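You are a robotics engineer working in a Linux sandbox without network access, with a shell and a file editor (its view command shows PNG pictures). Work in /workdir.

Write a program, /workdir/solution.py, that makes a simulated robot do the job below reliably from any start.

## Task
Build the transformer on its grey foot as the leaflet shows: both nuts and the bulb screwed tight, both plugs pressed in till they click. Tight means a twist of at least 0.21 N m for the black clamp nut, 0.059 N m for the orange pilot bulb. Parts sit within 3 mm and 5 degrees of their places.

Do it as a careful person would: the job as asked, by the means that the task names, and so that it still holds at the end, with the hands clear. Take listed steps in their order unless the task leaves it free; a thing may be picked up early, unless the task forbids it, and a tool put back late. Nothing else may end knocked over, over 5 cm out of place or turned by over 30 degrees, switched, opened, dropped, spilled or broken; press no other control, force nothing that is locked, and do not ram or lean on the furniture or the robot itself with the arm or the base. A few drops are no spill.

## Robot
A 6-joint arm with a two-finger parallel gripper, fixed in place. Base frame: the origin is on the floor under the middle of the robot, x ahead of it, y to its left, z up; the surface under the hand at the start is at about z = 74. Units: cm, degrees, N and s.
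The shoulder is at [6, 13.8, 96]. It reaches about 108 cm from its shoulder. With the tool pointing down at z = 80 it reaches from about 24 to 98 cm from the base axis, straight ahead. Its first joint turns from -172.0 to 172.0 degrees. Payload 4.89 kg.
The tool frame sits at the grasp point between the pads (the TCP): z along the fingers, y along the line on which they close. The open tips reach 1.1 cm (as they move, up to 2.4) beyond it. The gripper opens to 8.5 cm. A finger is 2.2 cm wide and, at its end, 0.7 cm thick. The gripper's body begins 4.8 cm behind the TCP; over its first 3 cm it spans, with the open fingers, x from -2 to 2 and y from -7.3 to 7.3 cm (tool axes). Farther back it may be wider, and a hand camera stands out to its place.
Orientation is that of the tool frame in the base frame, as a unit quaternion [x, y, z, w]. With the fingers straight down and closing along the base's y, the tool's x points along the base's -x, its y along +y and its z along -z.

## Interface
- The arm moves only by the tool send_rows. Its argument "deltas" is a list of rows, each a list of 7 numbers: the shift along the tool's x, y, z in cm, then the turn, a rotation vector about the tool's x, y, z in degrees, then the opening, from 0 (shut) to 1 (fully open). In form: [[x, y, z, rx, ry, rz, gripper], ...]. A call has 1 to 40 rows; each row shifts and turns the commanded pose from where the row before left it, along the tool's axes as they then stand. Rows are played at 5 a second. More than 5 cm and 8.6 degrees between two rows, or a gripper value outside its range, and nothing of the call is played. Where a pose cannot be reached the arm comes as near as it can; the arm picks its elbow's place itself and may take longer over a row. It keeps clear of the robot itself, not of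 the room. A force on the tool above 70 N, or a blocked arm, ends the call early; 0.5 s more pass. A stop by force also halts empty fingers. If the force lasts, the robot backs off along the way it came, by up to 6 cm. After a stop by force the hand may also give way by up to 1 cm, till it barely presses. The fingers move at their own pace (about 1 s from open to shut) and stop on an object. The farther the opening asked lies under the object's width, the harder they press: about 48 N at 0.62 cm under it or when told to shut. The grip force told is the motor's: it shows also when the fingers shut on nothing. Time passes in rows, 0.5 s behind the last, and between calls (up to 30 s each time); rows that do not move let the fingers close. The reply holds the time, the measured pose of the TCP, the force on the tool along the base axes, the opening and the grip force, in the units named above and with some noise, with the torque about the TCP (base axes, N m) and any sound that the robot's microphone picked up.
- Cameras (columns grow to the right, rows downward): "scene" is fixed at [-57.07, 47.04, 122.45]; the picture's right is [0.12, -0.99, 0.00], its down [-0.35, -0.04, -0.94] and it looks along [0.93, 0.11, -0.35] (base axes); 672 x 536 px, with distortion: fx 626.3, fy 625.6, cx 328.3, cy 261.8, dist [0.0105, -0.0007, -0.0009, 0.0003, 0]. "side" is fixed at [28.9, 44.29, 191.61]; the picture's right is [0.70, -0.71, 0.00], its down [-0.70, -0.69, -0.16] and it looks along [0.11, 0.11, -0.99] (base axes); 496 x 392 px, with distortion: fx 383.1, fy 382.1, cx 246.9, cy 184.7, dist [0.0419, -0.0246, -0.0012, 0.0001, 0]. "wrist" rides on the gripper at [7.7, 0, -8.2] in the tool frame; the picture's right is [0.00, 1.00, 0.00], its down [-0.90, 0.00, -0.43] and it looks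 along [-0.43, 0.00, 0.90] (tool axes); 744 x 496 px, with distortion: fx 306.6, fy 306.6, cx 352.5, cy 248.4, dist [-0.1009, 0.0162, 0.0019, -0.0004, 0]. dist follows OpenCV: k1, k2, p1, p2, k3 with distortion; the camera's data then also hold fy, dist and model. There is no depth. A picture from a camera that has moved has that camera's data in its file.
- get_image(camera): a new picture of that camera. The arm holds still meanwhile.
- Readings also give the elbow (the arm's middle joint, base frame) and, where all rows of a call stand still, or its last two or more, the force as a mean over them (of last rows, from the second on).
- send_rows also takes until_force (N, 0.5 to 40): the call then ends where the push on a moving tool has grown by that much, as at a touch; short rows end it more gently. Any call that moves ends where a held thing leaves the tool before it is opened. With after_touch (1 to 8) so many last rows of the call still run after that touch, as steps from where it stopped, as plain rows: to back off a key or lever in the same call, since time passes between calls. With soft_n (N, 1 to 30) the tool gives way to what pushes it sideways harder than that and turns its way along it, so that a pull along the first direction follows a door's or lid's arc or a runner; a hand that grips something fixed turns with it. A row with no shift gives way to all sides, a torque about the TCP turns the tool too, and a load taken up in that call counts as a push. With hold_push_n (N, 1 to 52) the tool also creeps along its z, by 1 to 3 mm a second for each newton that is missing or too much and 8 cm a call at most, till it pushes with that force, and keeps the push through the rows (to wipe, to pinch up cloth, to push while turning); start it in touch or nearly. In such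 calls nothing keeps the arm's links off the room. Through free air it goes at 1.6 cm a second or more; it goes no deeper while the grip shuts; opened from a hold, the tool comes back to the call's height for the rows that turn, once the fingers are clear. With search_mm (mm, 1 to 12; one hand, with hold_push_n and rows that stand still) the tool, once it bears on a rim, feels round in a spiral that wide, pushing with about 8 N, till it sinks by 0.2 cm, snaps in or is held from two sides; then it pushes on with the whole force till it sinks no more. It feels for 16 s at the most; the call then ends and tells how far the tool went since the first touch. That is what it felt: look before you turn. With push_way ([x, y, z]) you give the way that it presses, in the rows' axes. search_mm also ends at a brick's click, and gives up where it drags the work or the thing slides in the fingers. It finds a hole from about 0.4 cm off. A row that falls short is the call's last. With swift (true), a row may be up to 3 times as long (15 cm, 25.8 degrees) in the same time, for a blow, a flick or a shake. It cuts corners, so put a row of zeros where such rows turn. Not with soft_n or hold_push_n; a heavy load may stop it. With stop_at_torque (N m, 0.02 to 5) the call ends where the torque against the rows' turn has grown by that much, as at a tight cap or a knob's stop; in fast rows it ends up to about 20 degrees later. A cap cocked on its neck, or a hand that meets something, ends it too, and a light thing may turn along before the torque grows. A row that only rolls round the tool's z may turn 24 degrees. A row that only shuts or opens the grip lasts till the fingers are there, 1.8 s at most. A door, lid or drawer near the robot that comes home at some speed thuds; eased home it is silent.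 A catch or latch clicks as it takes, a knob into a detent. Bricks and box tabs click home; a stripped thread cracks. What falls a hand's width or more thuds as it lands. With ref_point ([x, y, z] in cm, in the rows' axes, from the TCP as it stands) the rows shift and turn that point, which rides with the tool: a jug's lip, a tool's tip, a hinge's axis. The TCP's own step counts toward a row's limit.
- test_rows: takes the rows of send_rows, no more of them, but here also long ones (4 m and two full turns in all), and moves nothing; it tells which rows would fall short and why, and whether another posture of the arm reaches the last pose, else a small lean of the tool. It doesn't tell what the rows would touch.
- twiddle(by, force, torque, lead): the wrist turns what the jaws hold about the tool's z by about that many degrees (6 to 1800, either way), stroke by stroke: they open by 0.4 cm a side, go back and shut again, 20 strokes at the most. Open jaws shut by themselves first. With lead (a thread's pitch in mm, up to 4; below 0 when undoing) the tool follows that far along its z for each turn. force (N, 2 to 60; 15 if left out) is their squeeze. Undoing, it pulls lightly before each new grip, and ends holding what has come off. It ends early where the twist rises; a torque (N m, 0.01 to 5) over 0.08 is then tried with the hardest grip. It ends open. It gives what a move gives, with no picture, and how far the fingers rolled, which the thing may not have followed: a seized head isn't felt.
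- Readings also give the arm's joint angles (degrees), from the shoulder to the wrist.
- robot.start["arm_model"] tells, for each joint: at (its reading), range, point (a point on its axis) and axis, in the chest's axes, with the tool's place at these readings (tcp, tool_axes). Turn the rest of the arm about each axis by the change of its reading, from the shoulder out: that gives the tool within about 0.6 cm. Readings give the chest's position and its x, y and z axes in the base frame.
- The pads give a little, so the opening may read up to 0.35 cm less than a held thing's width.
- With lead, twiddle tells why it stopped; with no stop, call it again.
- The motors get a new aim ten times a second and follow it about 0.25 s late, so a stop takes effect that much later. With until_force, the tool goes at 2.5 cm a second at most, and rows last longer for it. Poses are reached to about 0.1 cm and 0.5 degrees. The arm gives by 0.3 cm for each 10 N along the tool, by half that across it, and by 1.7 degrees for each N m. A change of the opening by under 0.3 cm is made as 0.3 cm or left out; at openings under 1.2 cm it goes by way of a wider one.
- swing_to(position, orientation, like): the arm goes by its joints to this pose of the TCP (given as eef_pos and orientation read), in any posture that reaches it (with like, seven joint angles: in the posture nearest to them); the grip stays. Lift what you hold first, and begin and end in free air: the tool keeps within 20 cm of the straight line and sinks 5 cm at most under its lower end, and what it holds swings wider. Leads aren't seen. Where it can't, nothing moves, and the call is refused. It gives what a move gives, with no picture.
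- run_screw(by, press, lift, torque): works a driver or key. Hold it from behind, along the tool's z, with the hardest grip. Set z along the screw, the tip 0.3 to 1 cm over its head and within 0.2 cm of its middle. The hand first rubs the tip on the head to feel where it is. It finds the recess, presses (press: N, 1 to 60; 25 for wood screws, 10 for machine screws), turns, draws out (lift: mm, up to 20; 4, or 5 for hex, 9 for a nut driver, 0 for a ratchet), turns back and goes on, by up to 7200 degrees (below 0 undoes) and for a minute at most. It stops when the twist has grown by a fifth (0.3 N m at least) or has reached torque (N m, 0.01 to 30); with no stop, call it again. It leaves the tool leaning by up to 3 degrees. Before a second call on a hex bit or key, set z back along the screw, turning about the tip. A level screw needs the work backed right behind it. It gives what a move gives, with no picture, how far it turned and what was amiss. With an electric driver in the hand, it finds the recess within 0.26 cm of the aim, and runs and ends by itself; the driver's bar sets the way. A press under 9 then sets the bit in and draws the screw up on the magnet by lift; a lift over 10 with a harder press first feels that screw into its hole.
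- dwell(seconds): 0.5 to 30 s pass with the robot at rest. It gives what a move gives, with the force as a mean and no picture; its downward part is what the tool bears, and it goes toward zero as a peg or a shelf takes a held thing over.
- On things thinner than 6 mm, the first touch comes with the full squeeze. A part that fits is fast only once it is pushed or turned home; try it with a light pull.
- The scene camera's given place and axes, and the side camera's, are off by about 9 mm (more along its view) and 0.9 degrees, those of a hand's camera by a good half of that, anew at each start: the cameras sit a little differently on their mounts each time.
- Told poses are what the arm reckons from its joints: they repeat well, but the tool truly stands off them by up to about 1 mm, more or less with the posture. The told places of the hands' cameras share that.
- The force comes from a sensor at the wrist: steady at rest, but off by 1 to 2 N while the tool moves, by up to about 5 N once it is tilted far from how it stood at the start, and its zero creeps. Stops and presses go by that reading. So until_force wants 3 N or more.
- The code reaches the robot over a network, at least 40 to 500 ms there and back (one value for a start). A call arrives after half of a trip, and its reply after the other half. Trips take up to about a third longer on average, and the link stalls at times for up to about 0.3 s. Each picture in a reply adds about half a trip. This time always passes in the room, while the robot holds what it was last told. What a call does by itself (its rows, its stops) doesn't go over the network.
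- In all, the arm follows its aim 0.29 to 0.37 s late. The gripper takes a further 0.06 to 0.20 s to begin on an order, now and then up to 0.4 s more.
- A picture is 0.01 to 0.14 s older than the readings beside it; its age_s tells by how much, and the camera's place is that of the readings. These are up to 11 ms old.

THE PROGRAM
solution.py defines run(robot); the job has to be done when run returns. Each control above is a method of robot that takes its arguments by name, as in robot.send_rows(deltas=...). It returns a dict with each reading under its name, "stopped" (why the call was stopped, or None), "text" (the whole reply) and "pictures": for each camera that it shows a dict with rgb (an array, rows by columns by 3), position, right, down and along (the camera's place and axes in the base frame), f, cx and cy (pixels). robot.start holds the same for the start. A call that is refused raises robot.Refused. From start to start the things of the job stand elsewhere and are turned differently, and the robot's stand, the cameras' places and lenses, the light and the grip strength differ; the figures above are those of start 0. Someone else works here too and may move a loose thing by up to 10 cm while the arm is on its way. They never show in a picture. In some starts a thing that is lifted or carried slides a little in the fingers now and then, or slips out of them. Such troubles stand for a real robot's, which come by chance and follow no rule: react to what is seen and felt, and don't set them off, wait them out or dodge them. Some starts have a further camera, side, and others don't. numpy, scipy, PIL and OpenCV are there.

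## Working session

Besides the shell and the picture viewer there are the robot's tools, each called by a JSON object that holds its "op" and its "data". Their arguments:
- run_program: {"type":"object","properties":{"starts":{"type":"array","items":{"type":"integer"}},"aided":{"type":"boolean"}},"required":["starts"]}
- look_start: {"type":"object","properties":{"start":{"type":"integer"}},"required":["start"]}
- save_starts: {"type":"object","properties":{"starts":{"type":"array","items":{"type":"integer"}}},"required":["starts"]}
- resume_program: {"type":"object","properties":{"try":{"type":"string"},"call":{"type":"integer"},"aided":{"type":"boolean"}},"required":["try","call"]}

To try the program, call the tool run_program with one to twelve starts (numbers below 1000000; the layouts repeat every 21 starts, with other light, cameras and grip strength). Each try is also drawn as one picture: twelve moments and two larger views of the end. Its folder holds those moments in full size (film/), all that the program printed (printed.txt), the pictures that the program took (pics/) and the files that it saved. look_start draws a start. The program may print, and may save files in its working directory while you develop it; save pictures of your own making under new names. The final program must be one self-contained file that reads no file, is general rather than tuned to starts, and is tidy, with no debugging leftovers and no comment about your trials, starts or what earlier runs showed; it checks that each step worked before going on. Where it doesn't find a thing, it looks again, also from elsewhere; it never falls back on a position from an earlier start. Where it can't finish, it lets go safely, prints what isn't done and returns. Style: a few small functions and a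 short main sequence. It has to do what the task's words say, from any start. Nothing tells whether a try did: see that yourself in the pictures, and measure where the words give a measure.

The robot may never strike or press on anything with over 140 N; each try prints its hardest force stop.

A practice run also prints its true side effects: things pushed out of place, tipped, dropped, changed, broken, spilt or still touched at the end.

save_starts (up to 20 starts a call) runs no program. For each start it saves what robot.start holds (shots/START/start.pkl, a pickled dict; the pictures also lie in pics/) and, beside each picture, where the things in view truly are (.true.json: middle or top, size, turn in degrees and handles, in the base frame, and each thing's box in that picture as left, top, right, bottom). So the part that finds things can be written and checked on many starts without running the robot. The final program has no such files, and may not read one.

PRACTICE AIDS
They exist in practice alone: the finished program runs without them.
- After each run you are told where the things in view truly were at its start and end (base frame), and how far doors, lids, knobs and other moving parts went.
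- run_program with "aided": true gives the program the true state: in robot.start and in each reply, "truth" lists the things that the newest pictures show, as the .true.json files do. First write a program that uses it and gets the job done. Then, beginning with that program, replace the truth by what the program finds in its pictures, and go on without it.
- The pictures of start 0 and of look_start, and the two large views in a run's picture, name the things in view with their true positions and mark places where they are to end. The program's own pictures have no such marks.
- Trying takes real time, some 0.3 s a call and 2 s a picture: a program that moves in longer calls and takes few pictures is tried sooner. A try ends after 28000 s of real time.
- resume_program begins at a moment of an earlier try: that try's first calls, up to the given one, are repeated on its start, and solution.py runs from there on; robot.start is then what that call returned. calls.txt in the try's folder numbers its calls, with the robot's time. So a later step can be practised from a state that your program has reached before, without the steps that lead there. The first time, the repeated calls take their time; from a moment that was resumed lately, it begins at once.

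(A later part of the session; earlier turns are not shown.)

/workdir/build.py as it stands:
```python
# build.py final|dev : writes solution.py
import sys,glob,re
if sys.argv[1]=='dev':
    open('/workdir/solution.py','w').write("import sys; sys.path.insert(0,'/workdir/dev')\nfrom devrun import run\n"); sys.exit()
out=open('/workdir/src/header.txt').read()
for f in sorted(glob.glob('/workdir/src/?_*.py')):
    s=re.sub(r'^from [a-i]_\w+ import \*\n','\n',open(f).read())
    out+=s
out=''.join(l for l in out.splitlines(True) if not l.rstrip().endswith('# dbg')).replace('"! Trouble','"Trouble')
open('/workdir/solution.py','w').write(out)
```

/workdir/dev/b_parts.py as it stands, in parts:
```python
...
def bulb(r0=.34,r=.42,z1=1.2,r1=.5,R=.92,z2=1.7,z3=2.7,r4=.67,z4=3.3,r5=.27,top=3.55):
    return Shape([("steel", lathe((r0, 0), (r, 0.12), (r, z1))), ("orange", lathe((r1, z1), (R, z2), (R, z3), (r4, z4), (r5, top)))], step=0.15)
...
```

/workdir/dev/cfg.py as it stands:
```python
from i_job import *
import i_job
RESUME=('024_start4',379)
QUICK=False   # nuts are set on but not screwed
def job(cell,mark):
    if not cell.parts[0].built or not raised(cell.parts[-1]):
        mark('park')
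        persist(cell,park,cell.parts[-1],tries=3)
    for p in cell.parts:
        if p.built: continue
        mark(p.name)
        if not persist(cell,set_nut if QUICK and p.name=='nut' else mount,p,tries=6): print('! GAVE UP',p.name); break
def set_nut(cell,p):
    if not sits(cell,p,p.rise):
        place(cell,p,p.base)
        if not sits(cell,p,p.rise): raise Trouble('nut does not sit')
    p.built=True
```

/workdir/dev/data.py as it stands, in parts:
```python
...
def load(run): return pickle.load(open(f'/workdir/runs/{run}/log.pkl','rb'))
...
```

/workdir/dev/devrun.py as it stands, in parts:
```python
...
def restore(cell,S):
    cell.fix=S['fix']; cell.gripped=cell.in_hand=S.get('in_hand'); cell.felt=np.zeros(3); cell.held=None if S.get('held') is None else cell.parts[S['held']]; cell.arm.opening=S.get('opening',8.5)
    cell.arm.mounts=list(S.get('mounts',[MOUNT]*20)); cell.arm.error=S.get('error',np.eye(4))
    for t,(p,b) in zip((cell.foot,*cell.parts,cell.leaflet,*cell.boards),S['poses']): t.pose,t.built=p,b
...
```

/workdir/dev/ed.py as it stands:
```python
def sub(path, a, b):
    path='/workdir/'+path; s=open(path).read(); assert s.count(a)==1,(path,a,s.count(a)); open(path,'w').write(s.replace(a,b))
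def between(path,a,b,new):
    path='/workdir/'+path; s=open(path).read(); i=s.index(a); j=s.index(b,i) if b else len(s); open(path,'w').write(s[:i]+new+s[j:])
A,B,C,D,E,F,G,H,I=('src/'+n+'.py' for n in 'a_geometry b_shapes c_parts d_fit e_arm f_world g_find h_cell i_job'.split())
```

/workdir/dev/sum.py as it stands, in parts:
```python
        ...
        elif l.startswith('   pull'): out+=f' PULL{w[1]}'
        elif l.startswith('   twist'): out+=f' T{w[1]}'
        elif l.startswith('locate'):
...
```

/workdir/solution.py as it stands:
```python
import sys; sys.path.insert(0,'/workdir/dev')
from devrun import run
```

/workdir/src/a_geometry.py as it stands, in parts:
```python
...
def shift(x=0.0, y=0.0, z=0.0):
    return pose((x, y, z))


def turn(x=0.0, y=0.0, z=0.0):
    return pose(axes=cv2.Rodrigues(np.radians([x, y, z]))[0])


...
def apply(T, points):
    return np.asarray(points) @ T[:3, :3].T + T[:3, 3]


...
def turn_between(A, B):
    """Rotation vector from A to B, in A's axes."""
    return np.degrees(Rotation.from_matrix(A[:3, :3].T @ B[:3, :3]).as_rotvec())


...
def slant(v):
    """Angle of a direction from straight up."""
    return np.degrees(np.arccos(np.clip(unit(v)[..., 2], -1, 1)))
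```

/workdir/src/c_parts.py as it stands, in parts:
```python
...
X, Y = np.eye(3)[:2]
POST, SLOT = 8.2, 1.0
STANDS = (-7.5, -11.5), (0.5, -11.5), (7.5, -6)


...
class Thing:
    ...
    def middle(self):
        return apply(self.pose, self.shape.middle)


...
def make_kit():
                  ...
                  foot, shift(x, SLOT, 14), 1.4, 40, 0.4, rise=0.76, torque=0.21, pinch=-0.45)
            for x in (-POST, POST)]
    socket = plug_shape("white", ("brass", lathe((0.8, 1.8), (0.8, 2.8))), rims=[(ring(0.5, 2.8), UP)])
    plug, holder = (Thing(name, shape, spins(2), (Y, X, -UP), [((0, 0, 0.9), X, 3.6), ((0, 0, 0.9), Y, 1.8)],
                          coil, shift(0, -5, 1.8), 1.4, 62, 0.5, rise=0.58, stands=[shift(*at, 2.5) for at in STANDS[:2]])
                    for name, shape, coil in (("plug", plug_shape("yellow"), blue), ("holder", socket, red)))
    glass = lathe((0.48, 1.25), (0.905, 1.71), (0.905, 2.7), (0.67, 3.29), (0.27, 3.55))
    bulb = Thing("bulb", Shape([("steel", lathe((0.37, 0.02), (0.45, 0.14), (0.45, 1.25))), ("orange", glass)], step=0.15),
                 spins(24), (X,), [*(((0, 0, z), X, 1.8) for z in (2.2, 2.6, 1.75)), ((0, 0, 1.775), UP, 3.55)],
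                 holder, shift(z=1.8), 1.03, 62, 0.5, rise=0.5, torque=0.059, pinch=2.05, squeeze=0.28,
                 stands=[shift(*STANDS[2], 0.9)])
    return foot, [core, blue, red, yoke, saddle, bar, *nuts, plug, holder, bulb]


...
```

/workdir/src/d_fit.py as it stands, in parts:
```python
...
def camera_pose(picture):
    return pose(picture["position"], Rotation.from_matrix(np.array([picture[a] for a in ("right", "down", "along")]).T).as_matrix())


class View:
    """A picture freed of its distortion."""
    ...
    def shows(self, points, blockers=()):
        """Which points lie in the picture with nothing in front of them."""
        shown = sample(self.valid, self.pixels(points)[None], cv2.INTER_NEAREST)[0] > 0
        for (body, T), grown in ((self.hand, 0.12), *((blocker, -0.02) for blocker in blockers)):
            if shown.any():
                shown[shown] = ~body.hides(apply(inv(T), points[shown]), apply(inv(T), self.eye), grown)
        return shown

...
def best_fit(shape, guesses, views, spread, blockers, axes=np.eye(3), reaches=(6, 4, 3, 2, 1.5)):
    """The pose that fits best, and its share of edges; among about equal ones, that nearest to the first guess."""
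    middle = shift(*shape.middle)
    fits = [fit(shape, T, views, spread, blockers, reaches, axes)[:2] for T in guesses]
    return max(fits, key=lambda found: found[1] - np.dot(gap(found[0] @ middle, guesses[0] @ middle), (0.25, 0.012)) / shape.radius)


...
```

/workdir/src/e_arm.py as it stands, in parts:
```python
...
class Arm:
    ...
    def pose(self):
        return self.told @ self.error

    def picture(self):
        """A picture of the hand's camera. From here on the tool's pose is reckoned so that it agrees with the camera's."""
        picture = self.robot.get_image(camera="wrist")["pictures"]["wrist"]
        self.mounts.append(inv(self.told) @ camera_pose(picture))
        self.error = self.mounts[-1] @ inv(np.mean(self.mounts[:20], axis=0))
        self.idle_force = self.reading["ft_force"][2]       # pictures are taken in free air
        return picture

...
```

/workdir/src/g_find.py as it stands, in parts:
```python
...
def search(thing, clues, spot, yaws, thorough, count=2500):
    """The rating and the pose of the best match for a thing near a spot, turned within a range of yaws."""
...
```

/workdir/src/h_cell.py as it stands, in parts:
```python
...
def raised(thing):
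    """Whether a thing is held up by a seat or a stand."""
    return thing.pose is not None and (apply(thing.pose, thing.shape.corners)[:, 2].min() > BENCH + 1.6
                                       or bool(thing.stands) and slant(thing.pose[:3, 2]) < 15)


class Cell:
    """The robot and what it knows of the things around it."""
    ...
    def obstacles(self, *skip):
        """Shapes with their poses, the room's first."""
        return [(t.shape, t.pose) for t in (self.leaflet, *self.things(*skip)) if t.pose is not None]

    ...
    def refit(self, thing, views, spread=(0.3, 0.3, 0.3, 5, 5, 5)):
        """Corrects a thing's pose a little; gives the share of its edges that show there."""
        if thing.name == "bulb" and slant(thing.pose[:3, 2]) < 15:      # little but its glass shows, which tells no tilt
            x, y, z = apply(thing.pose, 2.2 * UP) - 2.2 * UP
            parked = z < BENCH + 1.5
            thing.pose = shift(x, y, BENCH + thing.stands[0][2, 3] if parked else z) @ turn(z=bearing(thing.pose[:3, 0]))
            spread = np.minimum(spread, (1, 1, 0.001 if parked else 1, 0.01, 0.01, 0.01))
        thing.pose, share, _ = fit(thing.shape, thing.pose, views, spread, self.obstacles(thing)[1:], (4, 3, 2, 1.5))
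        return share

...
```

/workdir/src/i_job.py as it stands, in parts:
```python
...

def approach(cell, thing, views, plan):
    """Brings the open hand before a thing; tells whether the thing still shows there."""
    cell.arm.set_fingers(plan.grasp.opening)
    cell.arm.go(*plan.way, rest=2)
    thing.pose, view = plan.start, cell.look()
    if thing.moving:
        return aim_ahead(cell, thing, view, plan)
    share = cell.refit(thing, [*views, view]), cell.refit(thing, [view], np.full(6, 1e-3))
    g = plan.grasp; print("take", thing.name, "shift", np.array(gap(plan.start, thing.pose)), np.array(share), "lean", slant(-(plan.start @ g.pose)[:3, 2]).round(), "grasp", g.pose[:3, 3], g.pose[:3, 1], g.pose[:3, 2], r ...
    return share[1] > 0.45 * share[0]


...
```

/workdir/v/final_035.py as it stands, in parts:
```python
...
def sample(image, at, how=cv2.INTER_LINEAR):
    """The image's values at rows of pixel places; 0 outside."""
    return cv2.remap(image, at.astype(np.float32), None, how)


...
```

View /workdir/v/a.png

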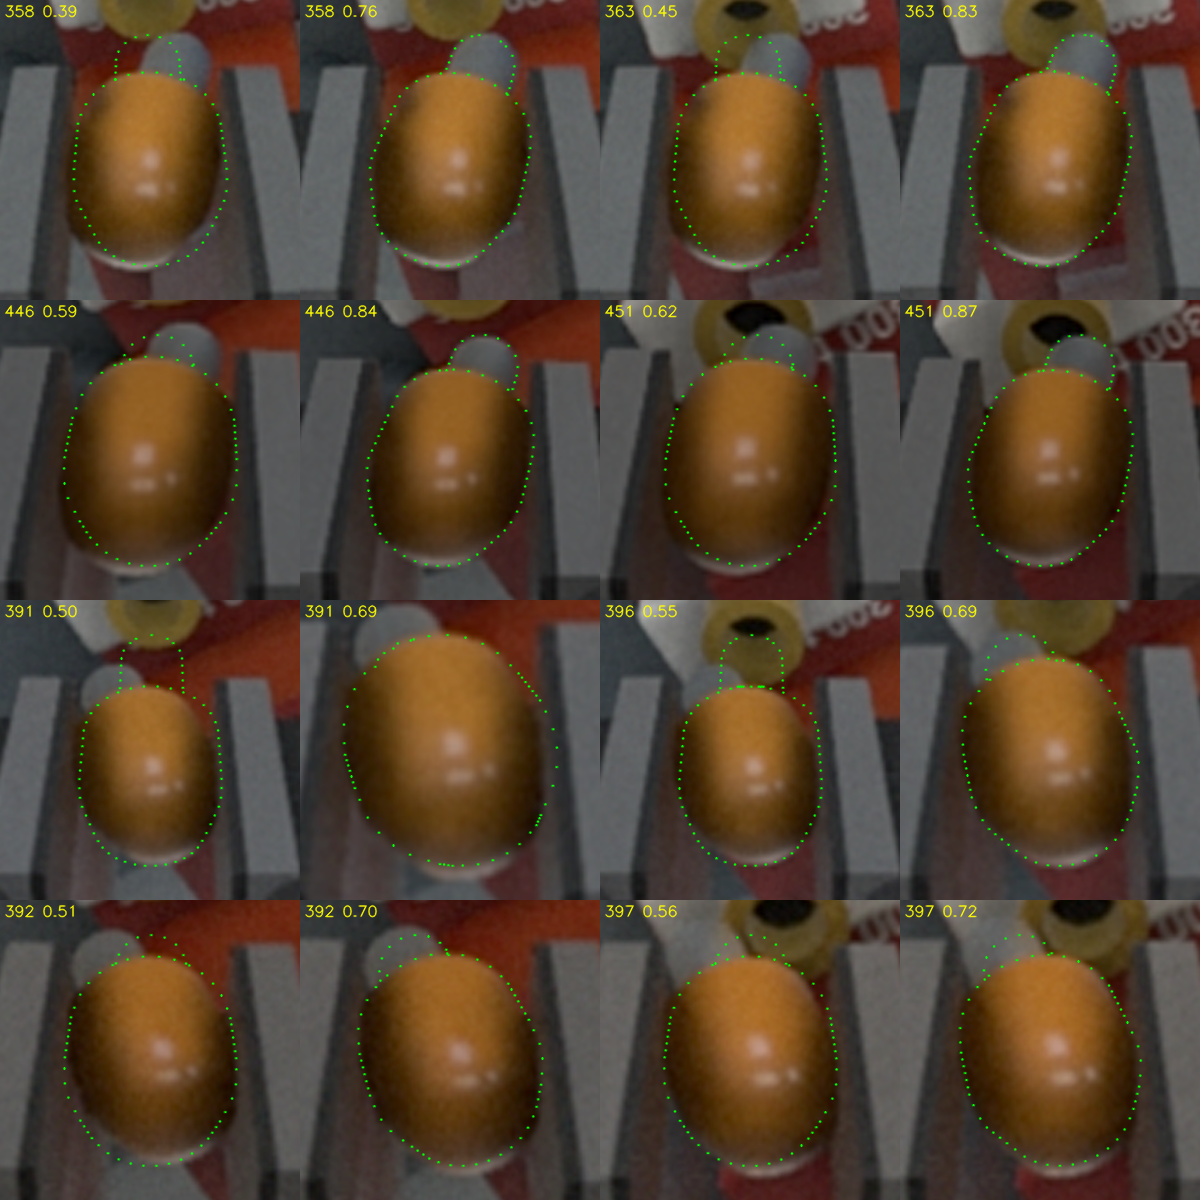

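```bash
cd /workdir/dev && nproc && cat > t.py <<'E'
from data import *
from devrun import restore
import glob,os,time
from multiprocessing import Pool
def one(run):
    out=[]; D=load(run); txt=open(f'/workdir/runs/{run}/log.txt').read().split('\n')
    ns=[int(txt[i].split()[0][1:]) for i in range(len(txt)-1) if ' pic ' in txt[i] and txt[i+1].startswith(('   slid?','   held'))]
    for l in D['log']:
        if l['n'] not in ns or not l['state'] or l['state']['held']!=10 or l['state'].get('gripped') is None: continue
        cell=Cell(Fake); restore(cell,l['state']); th=cell.parts[-1]; G=cell.gripped
        tool=camera_pose(l['pic'])@inv(np.mean(cell.arm.mounts,axis=0)); v=View(picture(l),tool,l['r']['gripper_width'],cell.fix)
        bl=cell.obstacles()[1:]; middle=shift(*apply(G,th.shape.middle))
        T,s0=best_fit(th.shape,[tool@G],[v],(0.02,0.02,0.02,0.2,0.3,0.2),bl,tool[:3,:3])
        if s0>=.65: continue
        line=f"{run} {l['n']} w{l['r']['gripper_width']} {s0:.2f}"
        for cocks,sx in (((0,),.2),((0,-10,10,-17,17),1.5)):
            t=time.time()
            slides=[shift(x,0,z)@turn(y=a)@turn(x=c) for c in cocks for x in (0,-.5,.5) for z in (0,-.4,.5,1) for a in (0,-20,-8,8,20)]
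            T,sh=best_fit(th.shape,[tool@middle@s@inv(middle)@G for s in slides],[v],(0.1, 0.02, 0.1, sx, 1.5, 0.2),bl,tool[:3,:3])
            d=inv(tool)@T; line+=f" | {sh:.2f}{'*' if sh>s0+.15 else ' '} tip {d[:3,3]-G[:3,3]} {turn_between(np.eye(4),d@inv(G))[:2].round()} {time.time()-t:.0f}s"
        out.append(line)
    return out
runs=[os.path.basename(os.path.dirname(p)) for p in sorted(glob.glob('/workdir/runs/0[34]*/log.pkl')) if os.path.basename(os.path.dirname(p))[:3] in('032','033','040')]+['029_start10']
with Pool(4) as p:
    for o in p.imap(one,runs): print('\n'.join(o)) if o else 0
E
OMP_NUM_THREADS=1 timeout 560 python t.py | sed 's/  */ /g; s/_start/_/'
```

```text
2
032_22 400 w1.8 0.54 | 0.65 tip [-0.11 -0. -0.01] [ 0. -1.] 1s | 0.75* tip [-0.32 -0.03 -0.1 ] [ 1. -8.] 5s
032_22 405 w1.8 0.35 | 0.67* tip [-0.14 0.01 0.08] [-0. -1.] 1s | 0.68* tip [-0.14 0.02 0.08] [-0. -1.] 5s
032_27 395 w1.77 0.56 | 0.82* tip [-0.13 0.01 0.32] [-0. 0.] 1s | 0.77* tip [-0.03 0.01 0.12] [-0. -1.] 5s
032_27 400 w1.77 0.58 | 0.81* tip [-0.19 -0. 0.34] [-0. 0.] 1s | 0.81* tip [-0.19 0. 0.34] [-0. 0.] 6s
032_31 66 w1.77 0.64 | 0.71 tip [-0.02 -0.03 0.09] [ 0. -0.] 1s | 0.82* tip [-0.03 -0.07 0.09] [ 2. -0.] 6s
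032_31 71 w1.77 0.58 | 0.73* tip [-0.03 -0. 0.1 ] [ 0. -0.] 1s | 0.73* tip [-0.03 -0.01 0.1 ] [ 0. -0.] 6s
032_31 446 w1.92 0.24 | 0.59* tip [-0.39 -0.02 -0.1 ] [-0. -8.] 1s | 0.84* tip [-0.11 0.34 -0.13] [-10. -1.] 6s
032_31 451 w1.92 0.59 | 0.62 tip [-0.01 -0.01 0.01] [-0. 0.] 1s | 0.85* tip [ 0.23 0.3 -0.02] [-9. 7.] 6s
032_40 48 w1.8 0.62 | 0.90* tip [-0.22 0.02 0.37] [0. 0.] 1s | 0.89* tip [-0.22 0.01 0.37] [0. 0.] 5s
032_40 366 w1.8 0.48 | 0.79* tip [-0.04 0.01 -0.11] [-0. 0.] 1s | 0.79* tip [-0.04 0.02 -0.12] [-0. 0.] 5s
032_44 66 w1.77 0.58 | 0.87* tip [-0.15 0.03 0.31] [-0. 1.] 1s | 0.87* tip [-0.15 0.03 0.31] [-0. 1.] 7s
032_44 420 w1.71 0.57 | 0.74* tip [-0.15 0.01 0.07] [ 0. -1.] 1s | 0.71 tip [-0.14 -0. 0.06] [ 0. -1.] 6s
032_44 425 w1.71 0.38 | 0.75* tip [-0.39 0.01 0.53] [0. 1.] 1s | 0.77* tip [-0.4 -0. 0.53] [0. 1.] 6s
032_63 47 w1.75 0.61 | 0.82* tip [-0.05 -0.01 0.13] [ 0. -0.] 1s | 0.92* tip [-0.05 -0. 0.24] [-0. 7.] 6s
032_63 400 w1.78 0.59 | 0.73 tip [ 0.05 -0.02 -0.23] [ 0. -1.] 1s | 0.76* tip [ 0.06 -0.03 -0.24] [ 0. -1.] 6s
032_80 447 w1.85 0.56 | 0.65 tip [0.24 0.02 0.08] [0. 8.] 1s | 0.77* tip [ 0.02 -0.25 -0.05] [7. 0.] 7s
032_80 452 w1.85 0.53 | 0.62 tip [-0.29 0.01 -0.07] [ 0. -7.] 1s | 0.69* tip [-0.28 -0.02 -0.08] [ 1. -7.] 6s
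033_30 47 w1.81 0.52 | 0.68* tip [ 0.16 -0.02 0.23] [-0. 8.] 1s | 0.74* tip [ 0.16 -0.01 0.22] [-1. 8.] 6s
033_30 391 w1.97 0.37 | 0.50 tip [0.29 0.02 0. ] [0. 8.] 1s | 0.55* tip [ 0.27 -0.32 -0.03] [10. 7.] 6s
033_30 396 w1.97 0.46 | 0.48 tip [-0.01 0.02 -0.01] [0. 0.] 2s | 0.51 tip [0.29 0.01 0.01] [0. 8.] 6s
033_33 434 w1.8 0.64 | 0.75 tip [-0.08 0.01 0.09] [ 0. -1.] 1s | 0.78 tip [-0.09 0. 0.08] [ 1. -1.] 6s
033_33 439 w1.8 0.43 | 0.70* tip [-0.11 -0.01 0.13] [ 0. -1.] 1s | 0.77* tip [-0.11 -0.04 0.13] [ 1. -1.] 6s
033_36 58 w1.8 0.32 | 0.61* tip [ 0.04 -0.02 0.12] [ 0. -0.] 1s | 0.86* tip [-0.11 -0.06 0.31] [2. 1.] 6s
033_36 63 w1.8 0.47 | 0.61 tip [-0.39 0. 0.5 ] [0. 0.] 1s | 0.74* tip [-0.08 -0.04 0.12] [ 2. -1.] 5s
033_36 369 w1.76 0.49 | 0.83* tip [ 0.11 0.01 -0.32] [-0. -1.] 1s | 0.85* tip [ 0.12 0.02 -0.32] [-0. -1.] 5s
033_36 374 w1.76 0.57 | 0.81* tip [ 0.18 0. -0.26] [0. 0.] 1s | 0.80* tip [ 0.1 0. -0.1] [0. 1.] 5s
033_37 384 w1.76 0.62 | 0.72 tip [-0.21 -0.01 0.31] [ 0. -0.] 1s | 0.71 tip [ 0.23 -0.02 0.09] [0. 8.] 6s
033_41 66 w1.76 0.52 | 0.69* tip [0.05 0.02 0.08] [-0. 0.] 1s | 0.80* tip [-0.11 0.06 0.28] [-2. 1.] 6s
033_41 71 w1.76 0.57 | 0.65 tip [ 0.15 0.01 -0.07] [-0. 8.] 1s | 0.76* tip [-0.03 0.04 0.03] [-2. 1.] 5s
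033_49 66 w1.76 0.55 | 0.76* tip [-0.22 0.04 0.37] [ 0. -0.] 1s | 0.76* tip [-0.22 0.04 0.37] [ 0. -0.] 6s
033_49 71 w1.76 0.61 | 0.75 tip [-0.04 0.02 0.12] [ 0. -1.] 1s | 0.75 tip [-0.04 0.02 0.12] [ 0. -1.] 5s
033_49 495 w1.8 0.61 | 0.75 tip [-0.21 0.01 0.37] [ 0. -0.] 1s | 0.75 tip [-0.22 -0.02 0.37] [ 1. -0.] 6s
040_380298 47 w1.8 0.56 | 0.71 tip [ 0.17 -0.01 0.19] [-0. 8.] 1s | 0.78* tip [ 0.52 -0. -0.13] [-0. 10.] 5s
040_380298 52 w1.8 0.58 | 0.87* tip [ 0.37 -0.01 0.03] [-0. 8.] 1s | 0.87* tip [ 0.37 -0. 0.03] [-0. 8.] 5s
040_380298 392 w1.96 0.29 | 0.51* tip [-0.18 -0.01 -0.36] [ 0. -8.] 1s | 0.66* tip [-0.52 -0.31 -0.55] [ 9. -19.] 6s
040_380298 397 w1.96 0.29 | 0.69* tip [-0.49 -0.01 -0.55] [ -0. -20.] 1s | 0.72* tip [-0.66 -0.5 -0.29] [ 16. -20.] 5s
040_380298 508 w1.76 0.44 | 0.66* tip [-0.01 -0.02 0.13] [-0. -0.] 1s | 0.66* tip [-0.01 -0.01 0.13] [-0. -0.] 6s
040_380298 513 w1.76 0.60 | 0.67 tip [-0.38 -0.02 0.51] [0. 0.] 1s | 0.76* tip [-0.4 -0.05 0.52] [1. 0.] 5s
040_419261 549 w1.76 0.60 | 0.76* tip [-0.11 0.01 0.02] [ 0. -1.] 1s | 0.75 tip [-0.11 -0. 0.02] [ 0. -1.] 6s
040_463377 368 w1.71 0.64 | 0.77 tip [-0.11 0. 0.07] [-0. -1.] 1s | 0.77 tip [-0.1 0.01 0.07] [-0. -1.] 6s
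040_463377 373 w1.71 0.50 | 0.66* tip [-0.14 -0. 0.12] [ 0. -1.] 1s | 0.67* tip [-0.14 -0.02 0.12] [ 1. -1.] 5s
040_489703 405 w1.77 0.59 | 0.72 tip [-0.09 0.02 0.04] [-0. -1.] 1s | 0.64 tip [-0.08 -0. 0.04] [ 0. -1.] 6s
040_489703 410 w1.77 0.59 | 0.78* tip [-0.23 0.01 0.32] [0. 0.] 1s | 0.79* tip [-0.23 0.01 0.31] [0. 0.] 5s
040_652486 47 w1.81 0.64 | 0.64 tip [-0. -0.01 0.06] [0. 0.] 1s | 0.64 tip [-0.01 -0.02 0.06] [0. 0.] 6s
040_652486 52 w1.81 0.57 | 0.68 tip [ 0.15 -0.01 -0.27] [ 0. -0.] 1s | 0.67 tip [ 0.15 -0.01 -0.27] [-0. -0.] 6s
040_652486 382 w1.81 0.60 | 0.72 tip [-0.09 -0.01 0.04] [-0. -0.] 2s | 0.74 tip [-0.08 -0. 0.03] [-0. -0.] 6s
040_718383 81 w1.76 0.20 | 0.81* tip [ 0. -0.02 0.24] [ 0. -1.] 1s | 0.81* tip [ 0.01 -0.05 0.23] [ 1. -1.] 6s
040_718383 86 w1.76 0.64 | 0.76 tip [-0.05 -0. 0.09] [ 0. -0.] 1s | 0.75 tip [-0.05 -0.01 0.09] [ 0. -0.] 5s
040_841001 406 w1.71 0.62 | 0.81* tip [ 0.01 -0.02 -0.08] [-0. -0.] 1s | 0.85* tip [ 0.01 -0.01 -0.08] [-0. -0.] 6s
040_843619 66 w1.77 0.59 | 0.66 tip [-0.1 0.04 0.07] [-0. -1.] 1s | 0.63 tip [-0.1 0.05 0.05] [-1. -1.] 4s
040_843619 71 w1.77 0.53 | 0.67 tip [-0.26 0.02 0.09] [ 0. -8.] 1s | 0.76* tip [-0.28 0. 0.11] [ 1. -8.] 6s
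040_843619 421 w1.8 0.16 | 0.69* tip [-0.4 0.05 0.18] [-0. -0.] 1s | 0.65* tip [-0.05 0.08 -0.35] [-1. -1.] 4s
040_879123 47 w1.78 0.61 | 0.77* tip [-0.22 -0.01 0.33] [-0. 0.] 1s | 0.90* tip [-0.23 -0. 0.43] [-1. 8.] 6s
040_879123 381 w1.81 0.44 | 0.60* tip [-0.02 -0.02 -0.07] [-0. 0.] 1s | 0.71* tip [ 0.11 -0.04 -0.29] [ 1. -1.] 6s
040_879330 58 w1.73 0.13 | 0.54* tip [ 0.2 -0.02 0.7 ] [ 0. -0.] 1s | 0.81* tip [ 0.19 -0.12 0.71] [ 3. -0.] 6s
040_879330 63 w1.73 0.49 | 0.71* tip [-0.19 -0.02 0.3 ] [0. 0.] 1s | 0.73* tip [-0.04 -0.08 0.08] [ 2. -1.] 7s
040_879330 407 w1.73 0.57 | 0.70 tip [-0.06 -0.01 0.02] [-0. -0.] 1s | 0.69 tip [-0.04 0.01 -0.01] [-1. 0.] 3s
040_879330 412 w1.73 0.51 | 0.69* tip [-0.1 -0.02 0.03] [-0. -1.] 1s | 0.75* tip [-0.11 0.02 0.02] [-1. -1.] 3s
040_932455 373 w1.8 0.44 | 0.62* tip [-0.03 0.01 -0.08] [-0. -0.] 1s | 0.76* tip [-0.03 0.07 -0.08] [-1. -0.] 4s
029_10 60 w1.76 0.54 | 0.68 tip [-0.04 -0.02 0.09] [-0. -0.] 1s | 0.69 tip [-0.05 -0.01 0.09] [-0. -0.] 6s
029_10 65 w1.76 0.57 | 0.72* tip [-0.05 -0.01 0.1 ] [-0. -0.] 1s | 0.70 tip [-0.06 -0.01 0.1 ] [-0. -0.] 3s
029_10 358 w1.95 0.43 | 0.39 tip [-0. 0. 0.] [-0. -0.] 1s | 0.83* tip [ 0.22 0.47 -0.31] [-15. 1.] 3s
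029_10 363 w1.95 0.41 | 0.53 tip [-0.4 -0.02 0.57] [-0. 0.] 1s | 0.87* tip [ 0.11 0.46 -0.14] [-14. 2.] 3s
```

```bash
cd /workdir/dev && cat > t.py <<'E'
from data import *
from devrun import restore
import glob,os,time,re
from multiprocessing import Pool
def one(run):
    out=[]; D=load(run); txt=open(f'/workdir/runs/{run}/log.txt').read().split('\n')
    W=[l for l in D['log'] if l['cam']=='wrist']
    for i in range(len(txt)-8):
        if txt[i+1].startswith('take bulb') and txt[i+1].endswith('holder'):
            n=int(txt[i].split()[0][1:]); k=[l['n'] for l in W].index(n); l=W[k]
            cell=Cell(Fake); restore(cell,l['state']); th=cell.parts[-1]; B=cell.boards[1]
            if not raised(th): continue
            V=[View(picture(m),camera_pose(m['pic'])@inv(np.mean(cell.arm.mounts,axis=0)),m['r']['gripper_width'],cell.fix) for m in W[k-2:k+1]]
            s=cell.refit(th,V); hole=(B.pose@th.stands[0])[:3,3]; R=V[-1].tool[:3,:3]
            B.pose,sb=best_fit(B.shape,[B.pose],V,(.3,.3,.01,.05,.05,1),cell.obstacles(B)[1:]); h2=(B.pose@th.stands[0])[:3,3]
            w=re.search(r'w=([\d.]+)',txt[i+4])[1]
            # lean model: foot in the hole
            best=max(((fit(th.shape,T,V,(.05,.05,.02,3,3,.01),cell.obstacles(th)[1:],(4,3,2,1.5))[:2]) for T in [pose(h2)@turn(*np.degrees(np.cross(UP,th.pose[:3,3]-h2))/2.2)]),key=lambda f:f[1])
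            free=fit(th.shape,th.pose,V,(.3,.3,.05,8,8,.01),cell.obstacles(th)[1:],(4,3,2,1.5))
            out.append(f"{run} w{w} {s:.2f} old {((th.pose[:3,3]-hole)@R)[:2]} new {((th.pose[:3,3]-h2)@R)[:2]} board {sb:.2f} lean {best[1]:.2f} {(best[0][:3,2]@R)[:2]*57} free {free[1]:.2f} {(free[0][:3,2]@R)[:2]*57}")
    return out
runs=[os.path.basename(os.path.dirname(p)) for p in sorted(glob.glob('/workdir/runs/0[34]*/log.pkl')) if os.path.basename(os.path.dirname(p))[:3] in('032','033','040')]+['029_start10']
with Pool(2) as p:
    for o in p.imap(one,runs): print('\n'.join(o)) if o else 0
E
OMP_NUM_THREADS=1 timeout 560 python t.py | sed 's/  */ /g; s/_start/_/'
```

```text
032_22 w1.8 0.83 old [ 0.03 -0.04] new [-0.02 -0.03] board 0.87 lean 0.89 [ 1.94 -1.46] free 0.92 [ 4.6 -1.9]
032_27 w1.77 0.76 old [ 0.08 -0.03] new [-0.01 -0.07] board 0.88 lean 0.74 [-19.46 -0.37] free 0.81 [-17.5 -5.82]
032_31 w1.92 0.70 old [-0.02 -0.32] new [ 0.05 -0.33] board 0.73 lean 0.86 [ 2.53 -9.94] free 0.93 [ 4.74 -9.37]
032_40 w1.8 0.85 old [0.18 0.02] new [ 0.09 -0. ] board 0.86 lean 0.84 [ 3.11 -0.31] free 0.91 [0.48 0.34]
032_44 w1.71 0.69 old [ 0.2 -0.06] new [ 0.11 -0.09] board 0.79 lean 0.77 [-9.98 -3.18] free 0.74 [-10.78 -3.11]
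032_63 w1.78 0.86 old [ 0.28 -0.05] new [ 0.07 -0.05] board 0.80 lean 0.84 [ 2.59 -0.54] free 0.89 [ 3.18 -0.32]
032_80 w1.85 0.84 old [0.35 0.22] new [0.07 0.31] board 0.50 lean 0.84 [-3.05 5.1 ] free 0.83 [-4.43 1.52]
033_29 w1.81 0.83 old [ 0.1 -0.1] new [-0.03 0.03] board 0.77 lean 0.93 [ 3.07 -3.07] free 0.95 [ 5.31 -5.1 ]
033_30 w1.97 0.70 old [ 0.29 -0.17] new [0.18 0.26] board 0.53 lean 0.91 [ 6.83 10.86] free 0.91 [ 8.93 11.04]
033_33 w1.8 0.74 old [ 0.07 -0.07] new [ 0.03 -0.09] board 0.87 lean 0.81 [-12.06 -2.33] free 0.84 [-8.65 -2.36]
033_35 w1.79 0.74 old [0.05 0.06] new [-0. 0.06] board 0.68 lean 0.84 [-1.41 0.71] free 0.87 [-0.62 0.3 ]
033_36 w1.76 0.68 old [ 0.04 -0.02] new [ 0.03 -0.03] board 0.80 lean 0.88 [-0.55 1.26] free 0.76 [5.43 1.45]
033_37 w1.76 0.76 old [ 0.08 -0. ] new [ 0.02 -0.01] board 0.83 lean 0.76 [-7.35 -2.45] free 0.75 [-9.63 -1.14]
033_39 w1.77 0.87 old [ 0.05 -0. ] new [ 0.06 -0.01] board 0.89 lean 0.89 [2.17 2.44] free 0.89 [-1.26 0.37]
033_41 w1.76 0.81 old [0.12 0.06] new [ 0.05 -0.03] board 0.88 lean 0.91 [-1.14 -1.6 ] free 0.89 [-1.35 -1.43]
033_49 w1.8 0.72 old [ 0.03 -0.02] new [ 0.02 -0.01] board 0.90 lean 0.82 [5.06 0.46] free 0.81 [7.84 1.36]
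040_380298 w1.96 0.54 old [-0.01 0.14] new [0.1 0.42] board 0.75 lean 0.81 [ 3.7 11.63] free 0.93 [ 4.95 10.7 ]
040_419261 w1.8 0.84 old [ 0.29 -0.07] new [ 0.03 -0.06] board 0.86 lean 0.89 [-4.18 -1.71] free 0.90 [-1.21 -2.53]
040_463377 w1.71 0.72 old [ 0.1 -0.03] new [ 0.03 -0.05] board 0.78 lean 0.80 [-12.62 -4.21] free 0.83 [-7.58 -3.75]
040_489703 w1.77 0.71 old [0.13 0.01] new [ 0.08 -0.04] board 0.78 lean 0.69 [-17.84 -1.23] free 0.69 [-17.94 1.77]
040_652486 w1.81 0.70 old [ 0.12 -0.04] new [ 0.03 -0.08] board 0.79 lean 0.73 [-6.37 -1.89] free 0.78 [-9.86 -1.07]
040_718383 w1.8 0.87 old [0.04 0.02] new [ 0.06 -0.01] board 0.79 lean 0.92 [-0.29 0.67] free 0.90 [-0.34 1.12]
040_841001 w1.71 0.92 old [-0.08 -0.07] new [-0.03 -0.08] board 0.70 lean 0.92 [-0.9 0.24] free 0.93 [-0.25 0.81]
040_843619 w1.8 0.73 old [ 0.07 -0.05] new [-0.04 -0.06] board 0.79 lean 0.83 [-5.74 -1.79] free 0.78 [-2.67 -1.41]
040_857848 w1.8 0.94 old [ 0.05 -0.03] new [ 0.06 -0. ] board 0.89 lean 0.93 [-0.59 1.23] free 0.95 [-1.52 0.73]
040_879123 w1.81 0.84 old [0.22 0. ] new [ 0.05 -0.05] board 0.81 lean 0.86 [ 3.86 -0.24] free 0.89 [-0.23 0.26]
040_879330 w1.73 0.91 old [ 0.07 -0.05] new [ 0.06 -0.01] board 0.87 lean 0.91 [ 0.66 -0.1 ] free 0.91 [-0.12 0.49]
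040_932455 w1.8 0.88 old [ 0.14 -0.02] new [ 0.02 -0.05] board 0.88 lean 0.83 [-8.98 -0.75] free 0.90 [-9.36 1.17]
029_10 w1.95 0.75 old [-0.1 -0.35] new [-0.13 -0.4 ] board 0.68 lean 0.72 [ 0.43 -8.96] free 0.75 [-0.79 -2.06]
```

```bash
cd /workdir/dev && cat > t.py <<'E'
from ed import *
sub(I,'''def approach(cell, thing, views, plan):''','''def sight_lean(cell, bulb, views):
    """The bulb may lean in its stand: its foot is in the hole, wherever its glass shows."""
    board = cell.boards[1]
    T, share = best_fit(board.shape, [board.pose], views, (0.3, 0.3, 0.01, 0.05, 0.05, 1), cell.obstacles(board)[1:])
    hole = (T @ bulb.stands[0])[:3, 3]
    print("   lean", bulb.pose[:3, 3] - hole, round(share, 2))  # dbg
    if share > 0.45 and 0.2 < np.linalg.norm(bulb.pose[:3, 3] - hole) < 0.6:
        bulb.pose = pose(hole) @ turn(*np.degrees(np.cross(UP, bulb.pose[:3, 3] - hole)) / GLASS) @ pose(axes=bulb.pose[:3, :3])


def approach(cell, thing, views, plan):''')
sub(I,'''    return share[1] > 0.45 * share[0]
''','''    if thing.name == "bulb" and raised(thing):
        sight_lean(cell, thing, [*views, view])
    return share[1] > 0.45 * share[0]
''')
sub(H,"apply(thing.pose, 2.2 * UP) - 2.2 * UP","apply(thing.pose, GLASS * UP) - GLASS * UP")
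sub(C,"POST, SLOT = 8.2, 1.0\n","POST, SLOT = 8.2, 1.0\nGLASS = 2.2     # the middle of the bulb's glass, over its foot\n")
sub(C,"for z in (2.2, 2.6, 1.75)","for z in (GLASS, 2.6, 1.75)")
sub(H,"bool(thing.stands) and slant(thing.pose[:3, 2]) < 15)","bool(thing.stands) and slant(thing.pose[:3, 2]) < 17)")
sub(H,'''thing.name == "bulb" and slant(thing.pose[:3, 2]) < 15:''','''thing.name == "bulb" and slant(thing.pose[:3, 2]) < 17:''')
sub('dev/sum.py',"        elif l.startswith('   twist')","        elif l.startswith('   lean'): v=[float(x) for x in re.findall(r'-?\\d+\\.\\d*',l)]; out+=f' LEAN{np.hypot(*v[:2]):.2f}'*int(np.hypot(*v[:2])>.15)\n        elif l.startswith('   twist')")
E
python t.py; grep -n "^==" ../runs/040_start380298/log.txt | tail -3; sed -i "s/^RESUME=.*/RESUME=('040_start380298',376)/" cfg.py; grep -n "^==" ../runs/033_start30/log.txt | tail -2;  grep -n "^==" ../runs/032_start31/log.txt | tail -2
```

```text
476:== holder 346 t=1554
522:== bulb 379 t=1652
725:== end 540 t=2247
518:== bulb 378 t=1427
576:== end 420 t=1681
594:== bulb 433 t=1397
652:== end 475 t=1588
```

```bash
cd /workdir && sed -i "s/^RESUME=.*/RESUME=('040_start380298',379)/" dev/cfg.py && python build.py dev && python -c "import solution"
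```

```text
(no output)
```

{"op": "resume_program", "data": {"try": "runs/040_start380298", "call": 379}}

```text
start 380298: the program ran to its end; ended at 1420 s after 59 calls; force stops 0; side effects: none; picture: runs/041_start380298/film.png
truly, at the start (base frame, cm): transformer foot middle [63.3, -7.0, 81.3], turned -69.0 degrees; iron core middle [42.1, 10.2, 77.9], turned 35.0 degrees; blue coil middle [90.5, 28.7, 76.6], turned 87.0 degrees; red coil middle [84.8, -38.3, 76.6], turned 54.0 degrees; iron yoke middle [52.4, 25.8, 75.9], turned -91.0 degrees; rubber saddle middle [64.7, 38.2, 75.2], turned -31.0 degrees; clamp bar middle [74.9, 22.3, 76.2], turned -102.0 degrees; black clamp nut middle [76.7, -42.3, 75.7], turned -50.0 degrees; black clamp nut middle [58.0, -51.0, 75.1], turned -130.0 degrees; yellow link plug middle [66.5, -26.7, 75.8], turned 179.0 degrees; white bulb holder middle [72.1, -52.8, 74.9], turned -148.0 degrees; orange pilot bulb middle [62.2, -58.7, 74.9], turned -174.0 degrees; left transformer parts board middle [63.2, 24.7, 74.8], turned -102.0 degrees; blue t-shirt middle [40.7, 66.5, 78.4], its own corners (two of the hem, then the upper outer ends) [[47.7, 67.7, 74.1], [26.6, 67.3, 74.9], [35.4, 72.6, 74.1], [39.2, 71.6, 74.1]], the middle of its top edge [33.7, 73.8, 74.1], 14% lying open
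truly, at the end (base frame, cm): transformer foot middle [63.3, -7.0, 81.3], turned -69.0 degrees; iron core middle [64.2, -6.6, 79.7], turned -69.0 degrees; blue coil middle [61.2, -4.1, 80.4], turned -69.0 degrees; red coil middle [63.6, -10.6, 80.4], turned -70.0 degrees; iron yoke middle [64.3, -6.7, 84.6], turned 111.0 degrees; rubber saddle middle [64.4, -6.7, 85.5], turned -69.0 degrees; clamp bar middle [64.1, -6.7, 86.7], turned 111.0 degrees; black clamp nut middle [61.2, 1.0, 88.0], turned -107.0 degrees; black clamp nut middle [67.2, -14.3, 88.0], turned -97.0 degrees; yellow link plug middle [58.3, -5.2, 79.8], turned 111.0 degrees; white bulb holder middle [60.8, -11.6, 80.3], turned 110.0 degrees; orange pilot bulb middle [60.8, -11.6, 83.2], turned -108.0 degrees; transformer leaflet middle [88.4, -9.3, 87.3], turned -90.0 degrees; right transformer parts board middle [60.5, -37.0, 75.2], turned -82.0 degrees; left transformer parts board middle [63.2, 24.7, 74.8], turned -102.0 degrees
```

```bash
cd /workdir && cut -c1-170 runs/041_start380298/log.txt | head -75
```

```text
== bulb 379 t=0
  #380 1224s 10  p=55.60 -43.75 86.39 F=-0.7 0.7 -0.4 M=-0.18 -0.05 0.00 w=0.0/36  
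  #381 pic 1 bulb
  #382 1228s 10  p=54.36 -41.79 85.57 F=-1.0 1.1 0.2 M=-0.13 -0.11 0.03 w=0.0/36  
  #383 pic 2 bulb
  #384 1233s 2  p=54.37 -41.79 85.57 F=-1.2 0.9 0.1 M=-0.13 -0.13 0.04 w=3.4/0  
  #385 1237s 15  p=55.81 -44.89 83.78 F=-0.8 1.1 -0.5 M=-0.17 -0.07 0.01 w=3.4/0  
  #386 pic 3 bulb
take bulb shift [0.03 0.  ] [0.6  0.61] lean 0.0 grasp [0.   0.   3.91] [1. 0. 0.] [ 0. -0. -1.] 3.4 holder
   lean [0.25 0.38 0.  ] 0.81
  #387 1239s 4  p=56.60 -44.24 81.65 F=-0.8 0.9 -0.1 M=-0.18 -0.04 0.04 w=3.4/0  
  #388 1242s 3 until_force=8 p=56.06 -44.59 78.72 F=-0.5 1.1 0.3 M=-0.18 -0.03 0.05 w=3.4/0  
  #389 1244s 2  p=56.05 -44.59 78.73 F=-0.8 1.1 0.5 M=-0.16 -0.06 0.05 w=1.72/17  
  #390 1246s 4 until_force=16 p=56.02 -44.56 82.26 F=-0.7 1.0 -0.2 M=-0.17 -0.06 0.02 w=1.72/18  
  #391 1249s 10  p=60.87 -11.64 88.44 F=-0.7 1.4 -0.1 M=-0.10 -0.05 0.00 w=1.72/18  
  #392 pic 4 bulb
   slid? 0.38 0.78
   held [-0.08 -0.01 -0.13] [ 0.04 -0.18  0.  ] 0.78
      base [ 0.01  0.01 -0.  ] [ 0.    0.   -0.04] 0.88
  #393 1252s 3  p=60.65 -12.22 87.72 F=-0.4 1.0 0.0 M=-0.16 -0.01 0.02 w=1.72/18  
  #394 1256s 21 until_force=4 p=60.64 -12.21 86.27 F=-0.4 1.0 0.6 M=-0.16 -0.04 0.02 w=1.72/17 stopped in row 16: touch 
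   felt [ 0.07  0.   -0.1 ]
  #395 1257s 1  p=60.63 -12.22 87.03 F=-0.8 0.9 -0.9 M=-0.14 -0.08 -0.01 w=1.72/17  
  #396 1259s 3  p=60.86 -11.64 87.10 F=-0.7 0.7 -0.3 M=-0.13 -0.10 0.01 w=1.72/17  
  #397 pic 5 bulb
   held [-0.01 -0.01 -0.01] [ 0.03 -0.    0.  ] 0.82
      base [-0.    0.01 -0.  ] [0.   0.   0.05] 0.88
  #398 1261s 3  p=60.85 -11.63 86.58 F=-0.7 0.8 -0.2 M=-0.12 -0.06 0.02 w=1.72/18  
  #399 1263s 7 until_force=7 p=60.83 -11.68 85.82 F=-0.7 0.7 0.9 M=-0.13 -0.14 0.02 w=1.72/17 stopped in row 7: touch 
down to 0.11
  #400 1265s 2  p=60.83 -11.67 85.82 F=-0.8 0.9 0.3 M=-0.14 -0.10 0.02 w=2.64/0  
  #401 1267s 5  p=61.13 -11.61 90.79 F=-0.8 1.0 -0.4 M=-0.14 -0.07 -0.01 w=2.64/0  
  #402 pic 6 bulb
  #403 1272s 17  p=60.44 -10.44 92.77 F=-0.7 0.8 -0.5 M=-0.14 -0.08 0.00 w=2.64/0  
  #404 pic 7 bulb
   fits [np.float64(0.92), np.float64(0.89), np.float64(0.92)]
sits bulb [ 0.03 -0.    0.62] [-0.04  0.06 -0.34] 0.92
  #405 1274s 2  p=60.44 -10.44 92.76 F=-0.6 0.8 -0.5 M=-0.13 -0.07 0.00 w=3.04/0  
  #406 1280s 25  p=60.90 -11.67 90.47 F=-0.7 0.9 0.0 M=-0.13 -0.06 0.01 w=3.04/0  
  #407 pic 8 bulb
  #408 1282s 3  p=60.95 -11.68 88.51 F=-0.6 0.8 -0.1 M=-0.13 -0.10 0.03 w=3.04/0  
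  #409 1284s 3 until_force=8 p=60.84 -11.70 86.50 F=-0.7 0.9 -0.0 M=-0.14 -0.07 0.02 w=3.04/0  
  #410 1348s twiddle by=1080 force=20 torque=0.07965 lead=1.2 p=60.94 -11.44 86.13 F=-1.1 0.5 -0.4 M=-0.12 -0.06 0.01 w=2.6/0  {'fingers rolled': 1010.0, 'strokes': 7}
  #411 1372s twiddle by=1080 force=20 torque=0.07965 lead=1.2 p=60.93 -11.31 86.13 F=-0.5 0.3 -0.2 M=-0.10 -0.05 0.01 w=2.64/0 the twist at the wrist rose to the torque a
  #412 1374s 2  p=60.93 -11.31 86.13 F=-0.6 0.6 -0.2 M=-0.10 -0.05 0.01 w=2.64/0  
  #413 1375s 2  p=60.92 -11.31 86.13 F=-0.6 0.5 -0.1 M=-0.09 -0.06 0.01 w=1.8/16  
  #414 1377s 2  p=60.91 -11.29 86.14 F=-1.1 1.3 0.1 M=-0.07 -0.05 0.09 w=1.8/16  
  #415 1378s 2  p=60.90 -11.34 86.13 F=-1.1 1.0 -0.1 M=-0.09 -0.06 0.09 w=1.8/17  
  #416 1379s 2  p=60.86 -11.30 86.14 F=-1.4 0.9 -0.6 M=-0.06 -0.07 0.08 w=1.8/17  
  #417 1381s 2  p=60.88 -11.31 86.14 F=-1.8 0.5 -0.2 M=-0.10 -0.03 0.09 w=1.8/17  
  #418 1382s 2  p=60.88 -11.31 86.14 F=-1.2 0.4 0.1 M=-0.09 -0.06 0.09 w=1.8/16  
  #419 1384s 2  p=60.87 -11.32 86.14 F=-1.3 0.4 0.2 M=-0.12 -0.08 0.09 w=1.76/16  
  #420 1385s 2  p=60.90 -11.33 86.15 F=-1.5 0.4 0.2 M=-0.14 -0.09 0.07 w=1.76/16  
  #421 1386s 2  p=60.88 -11.33 86.15 F=-1.2 0.8 0.0 M=-0.15 -0.05 0.09 w=1.76/16  
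  #422 1388s 2  p=60.88 -11.33 86.15 F=-1.1 0.4 -0.4 M=-0.08 -0.09 0.11 w=1.76/16  
   twist 0.1 9
  #423 1390s 2  p=60.88 -11.33 86.15 F=-0.6 0.6 -0.2 M=-0.07 -0.04 0.01 w=2.96/0  
  #424 1392s 5  p=60.94 -11.36 91.11 F=-1.0 0.6 -0.4 M=-0.11 -0.10 -0.01 w=2.96/0  
  #425 pic 9 bulb
  #426 1396s 13  p=56.96 -13.39 91.85 F=-0.6 0.5 -0.8 M=-0.04 -0.09 -0.02 w=2.96/0  
  #427 pic 10 bulb
   fits [np.float64(0.45), np.float64(0.81), np.float64(0.47)]
sits bulb [-0.21  0.04 -0.04] [-0.04  0.06 -0.34] 0.81
  #428 1398s 2  p=56.96 -13.39 91.85 F=-0.7 0.4 -0.7 M=0.00 -0.05 -0.01 w=3.28/0  
  #429 1405s 27  p=60.93 -11.60 89.86 F=-1.0 0.3 -0.1 M=-0.05 -0.15 0.01 w=3.28/0  
  #430 pic 11 bulb
  #431 1407s 3  p=60.85 -11.69 87.87 F=-0.5 0.6 -0.2 M=-0.12 -0.05 0.00 w=3.28/0  
  #432 1409s 3 until_force=8 p=60.84 -11.60 85.84 F=-0.7 0.5 0.2 M=-0.07 -0.07 0.03 w=3.28/0  
  #433 1412s 2  p=60.83 -11.61 85.75 F=-0.9 0.4 0.4 M=-0.05 -0.11 0.03 w=1.76/17  
  #434 1413s 2  p=60.83 -11.61 85.75 F=-0.9 0.3 0.1 M=-0.08 -0.06 0.03 w=2.64/0  
  #435 1415s 5  p=60.88 -11.64 90.85 F=-1.0 0.5 -0.3 M=-0.06 -0.09 0.00 w=2.64/0  
  #436 pic 12 bulb
  #437 1420s 14  p=61.21 -12.85 92.72 F=-0.9 0.7 -0.1 M=-0.13 -0.08 -0.01 w=2.64/0  
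  #438 pic 13 bulb
   fits [np.float64(0.91), np.float64(0.91), np.float64(0.92)]
```

```bash
cd /workdir && python build.py final && cp solution.py v/final_042.py && python -c "import solution; print('imports')" && wc -l solution.py && grep -n "print(\|dbg\|open(\|/workdir\|sys\." solution.py; (python -m pyflakes solution.py 2>/dev/null || true); head -22 solution.py; diff v/final_035.py solution.py | grep -c '^[<>]'; python -c "
import random
s=random.SystemRandom().sample(range(100,10**6),12); print(s,[x%21 for x in s])"
```

```text
imports
1734 solution.py
1236:                print(f"No view of one place: {trouble}.")
1716:            print(f"Trouble: {trouble}.")
1730:        print(f"Stopped: {error}.")
1734:    print(f"Not mounted: {', '.join(missing)}." if missing else "The transformer is built.")
"""Builds the transformer on its foot.

The hand's camera finds the foot, the boards and the parts by matching their shapes to its pictures. Each part is
gripped, measured in the fingers, set into its seat by sight and feel, pressed or screwed home, and then checked.
"""
import bisect
import heapq
import itertools
from contextlib import suppress
from dataclasses import dataclass
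from functools import lru_cache

import cv2
import numpy as np
from scipy import ndimage
from scipy.optimize import least_squares
from scipy.sparse.csgraph import dijkstra
from scipy.spatial import ConvexHull, cKDTree
from scipy.spatial.transform import Rotation

# ---------------------------------------------------------------- geometry (cm, degrees, 4 x 4 poses)

57
[714753, 338910, 90990, 161363, 815324, 221014, 311047, 916831, 760962, 986102, 208121, 124410] [18, 12, 18, 20, 20, 10, 16, 13, 6, 5, 11, 6]
```

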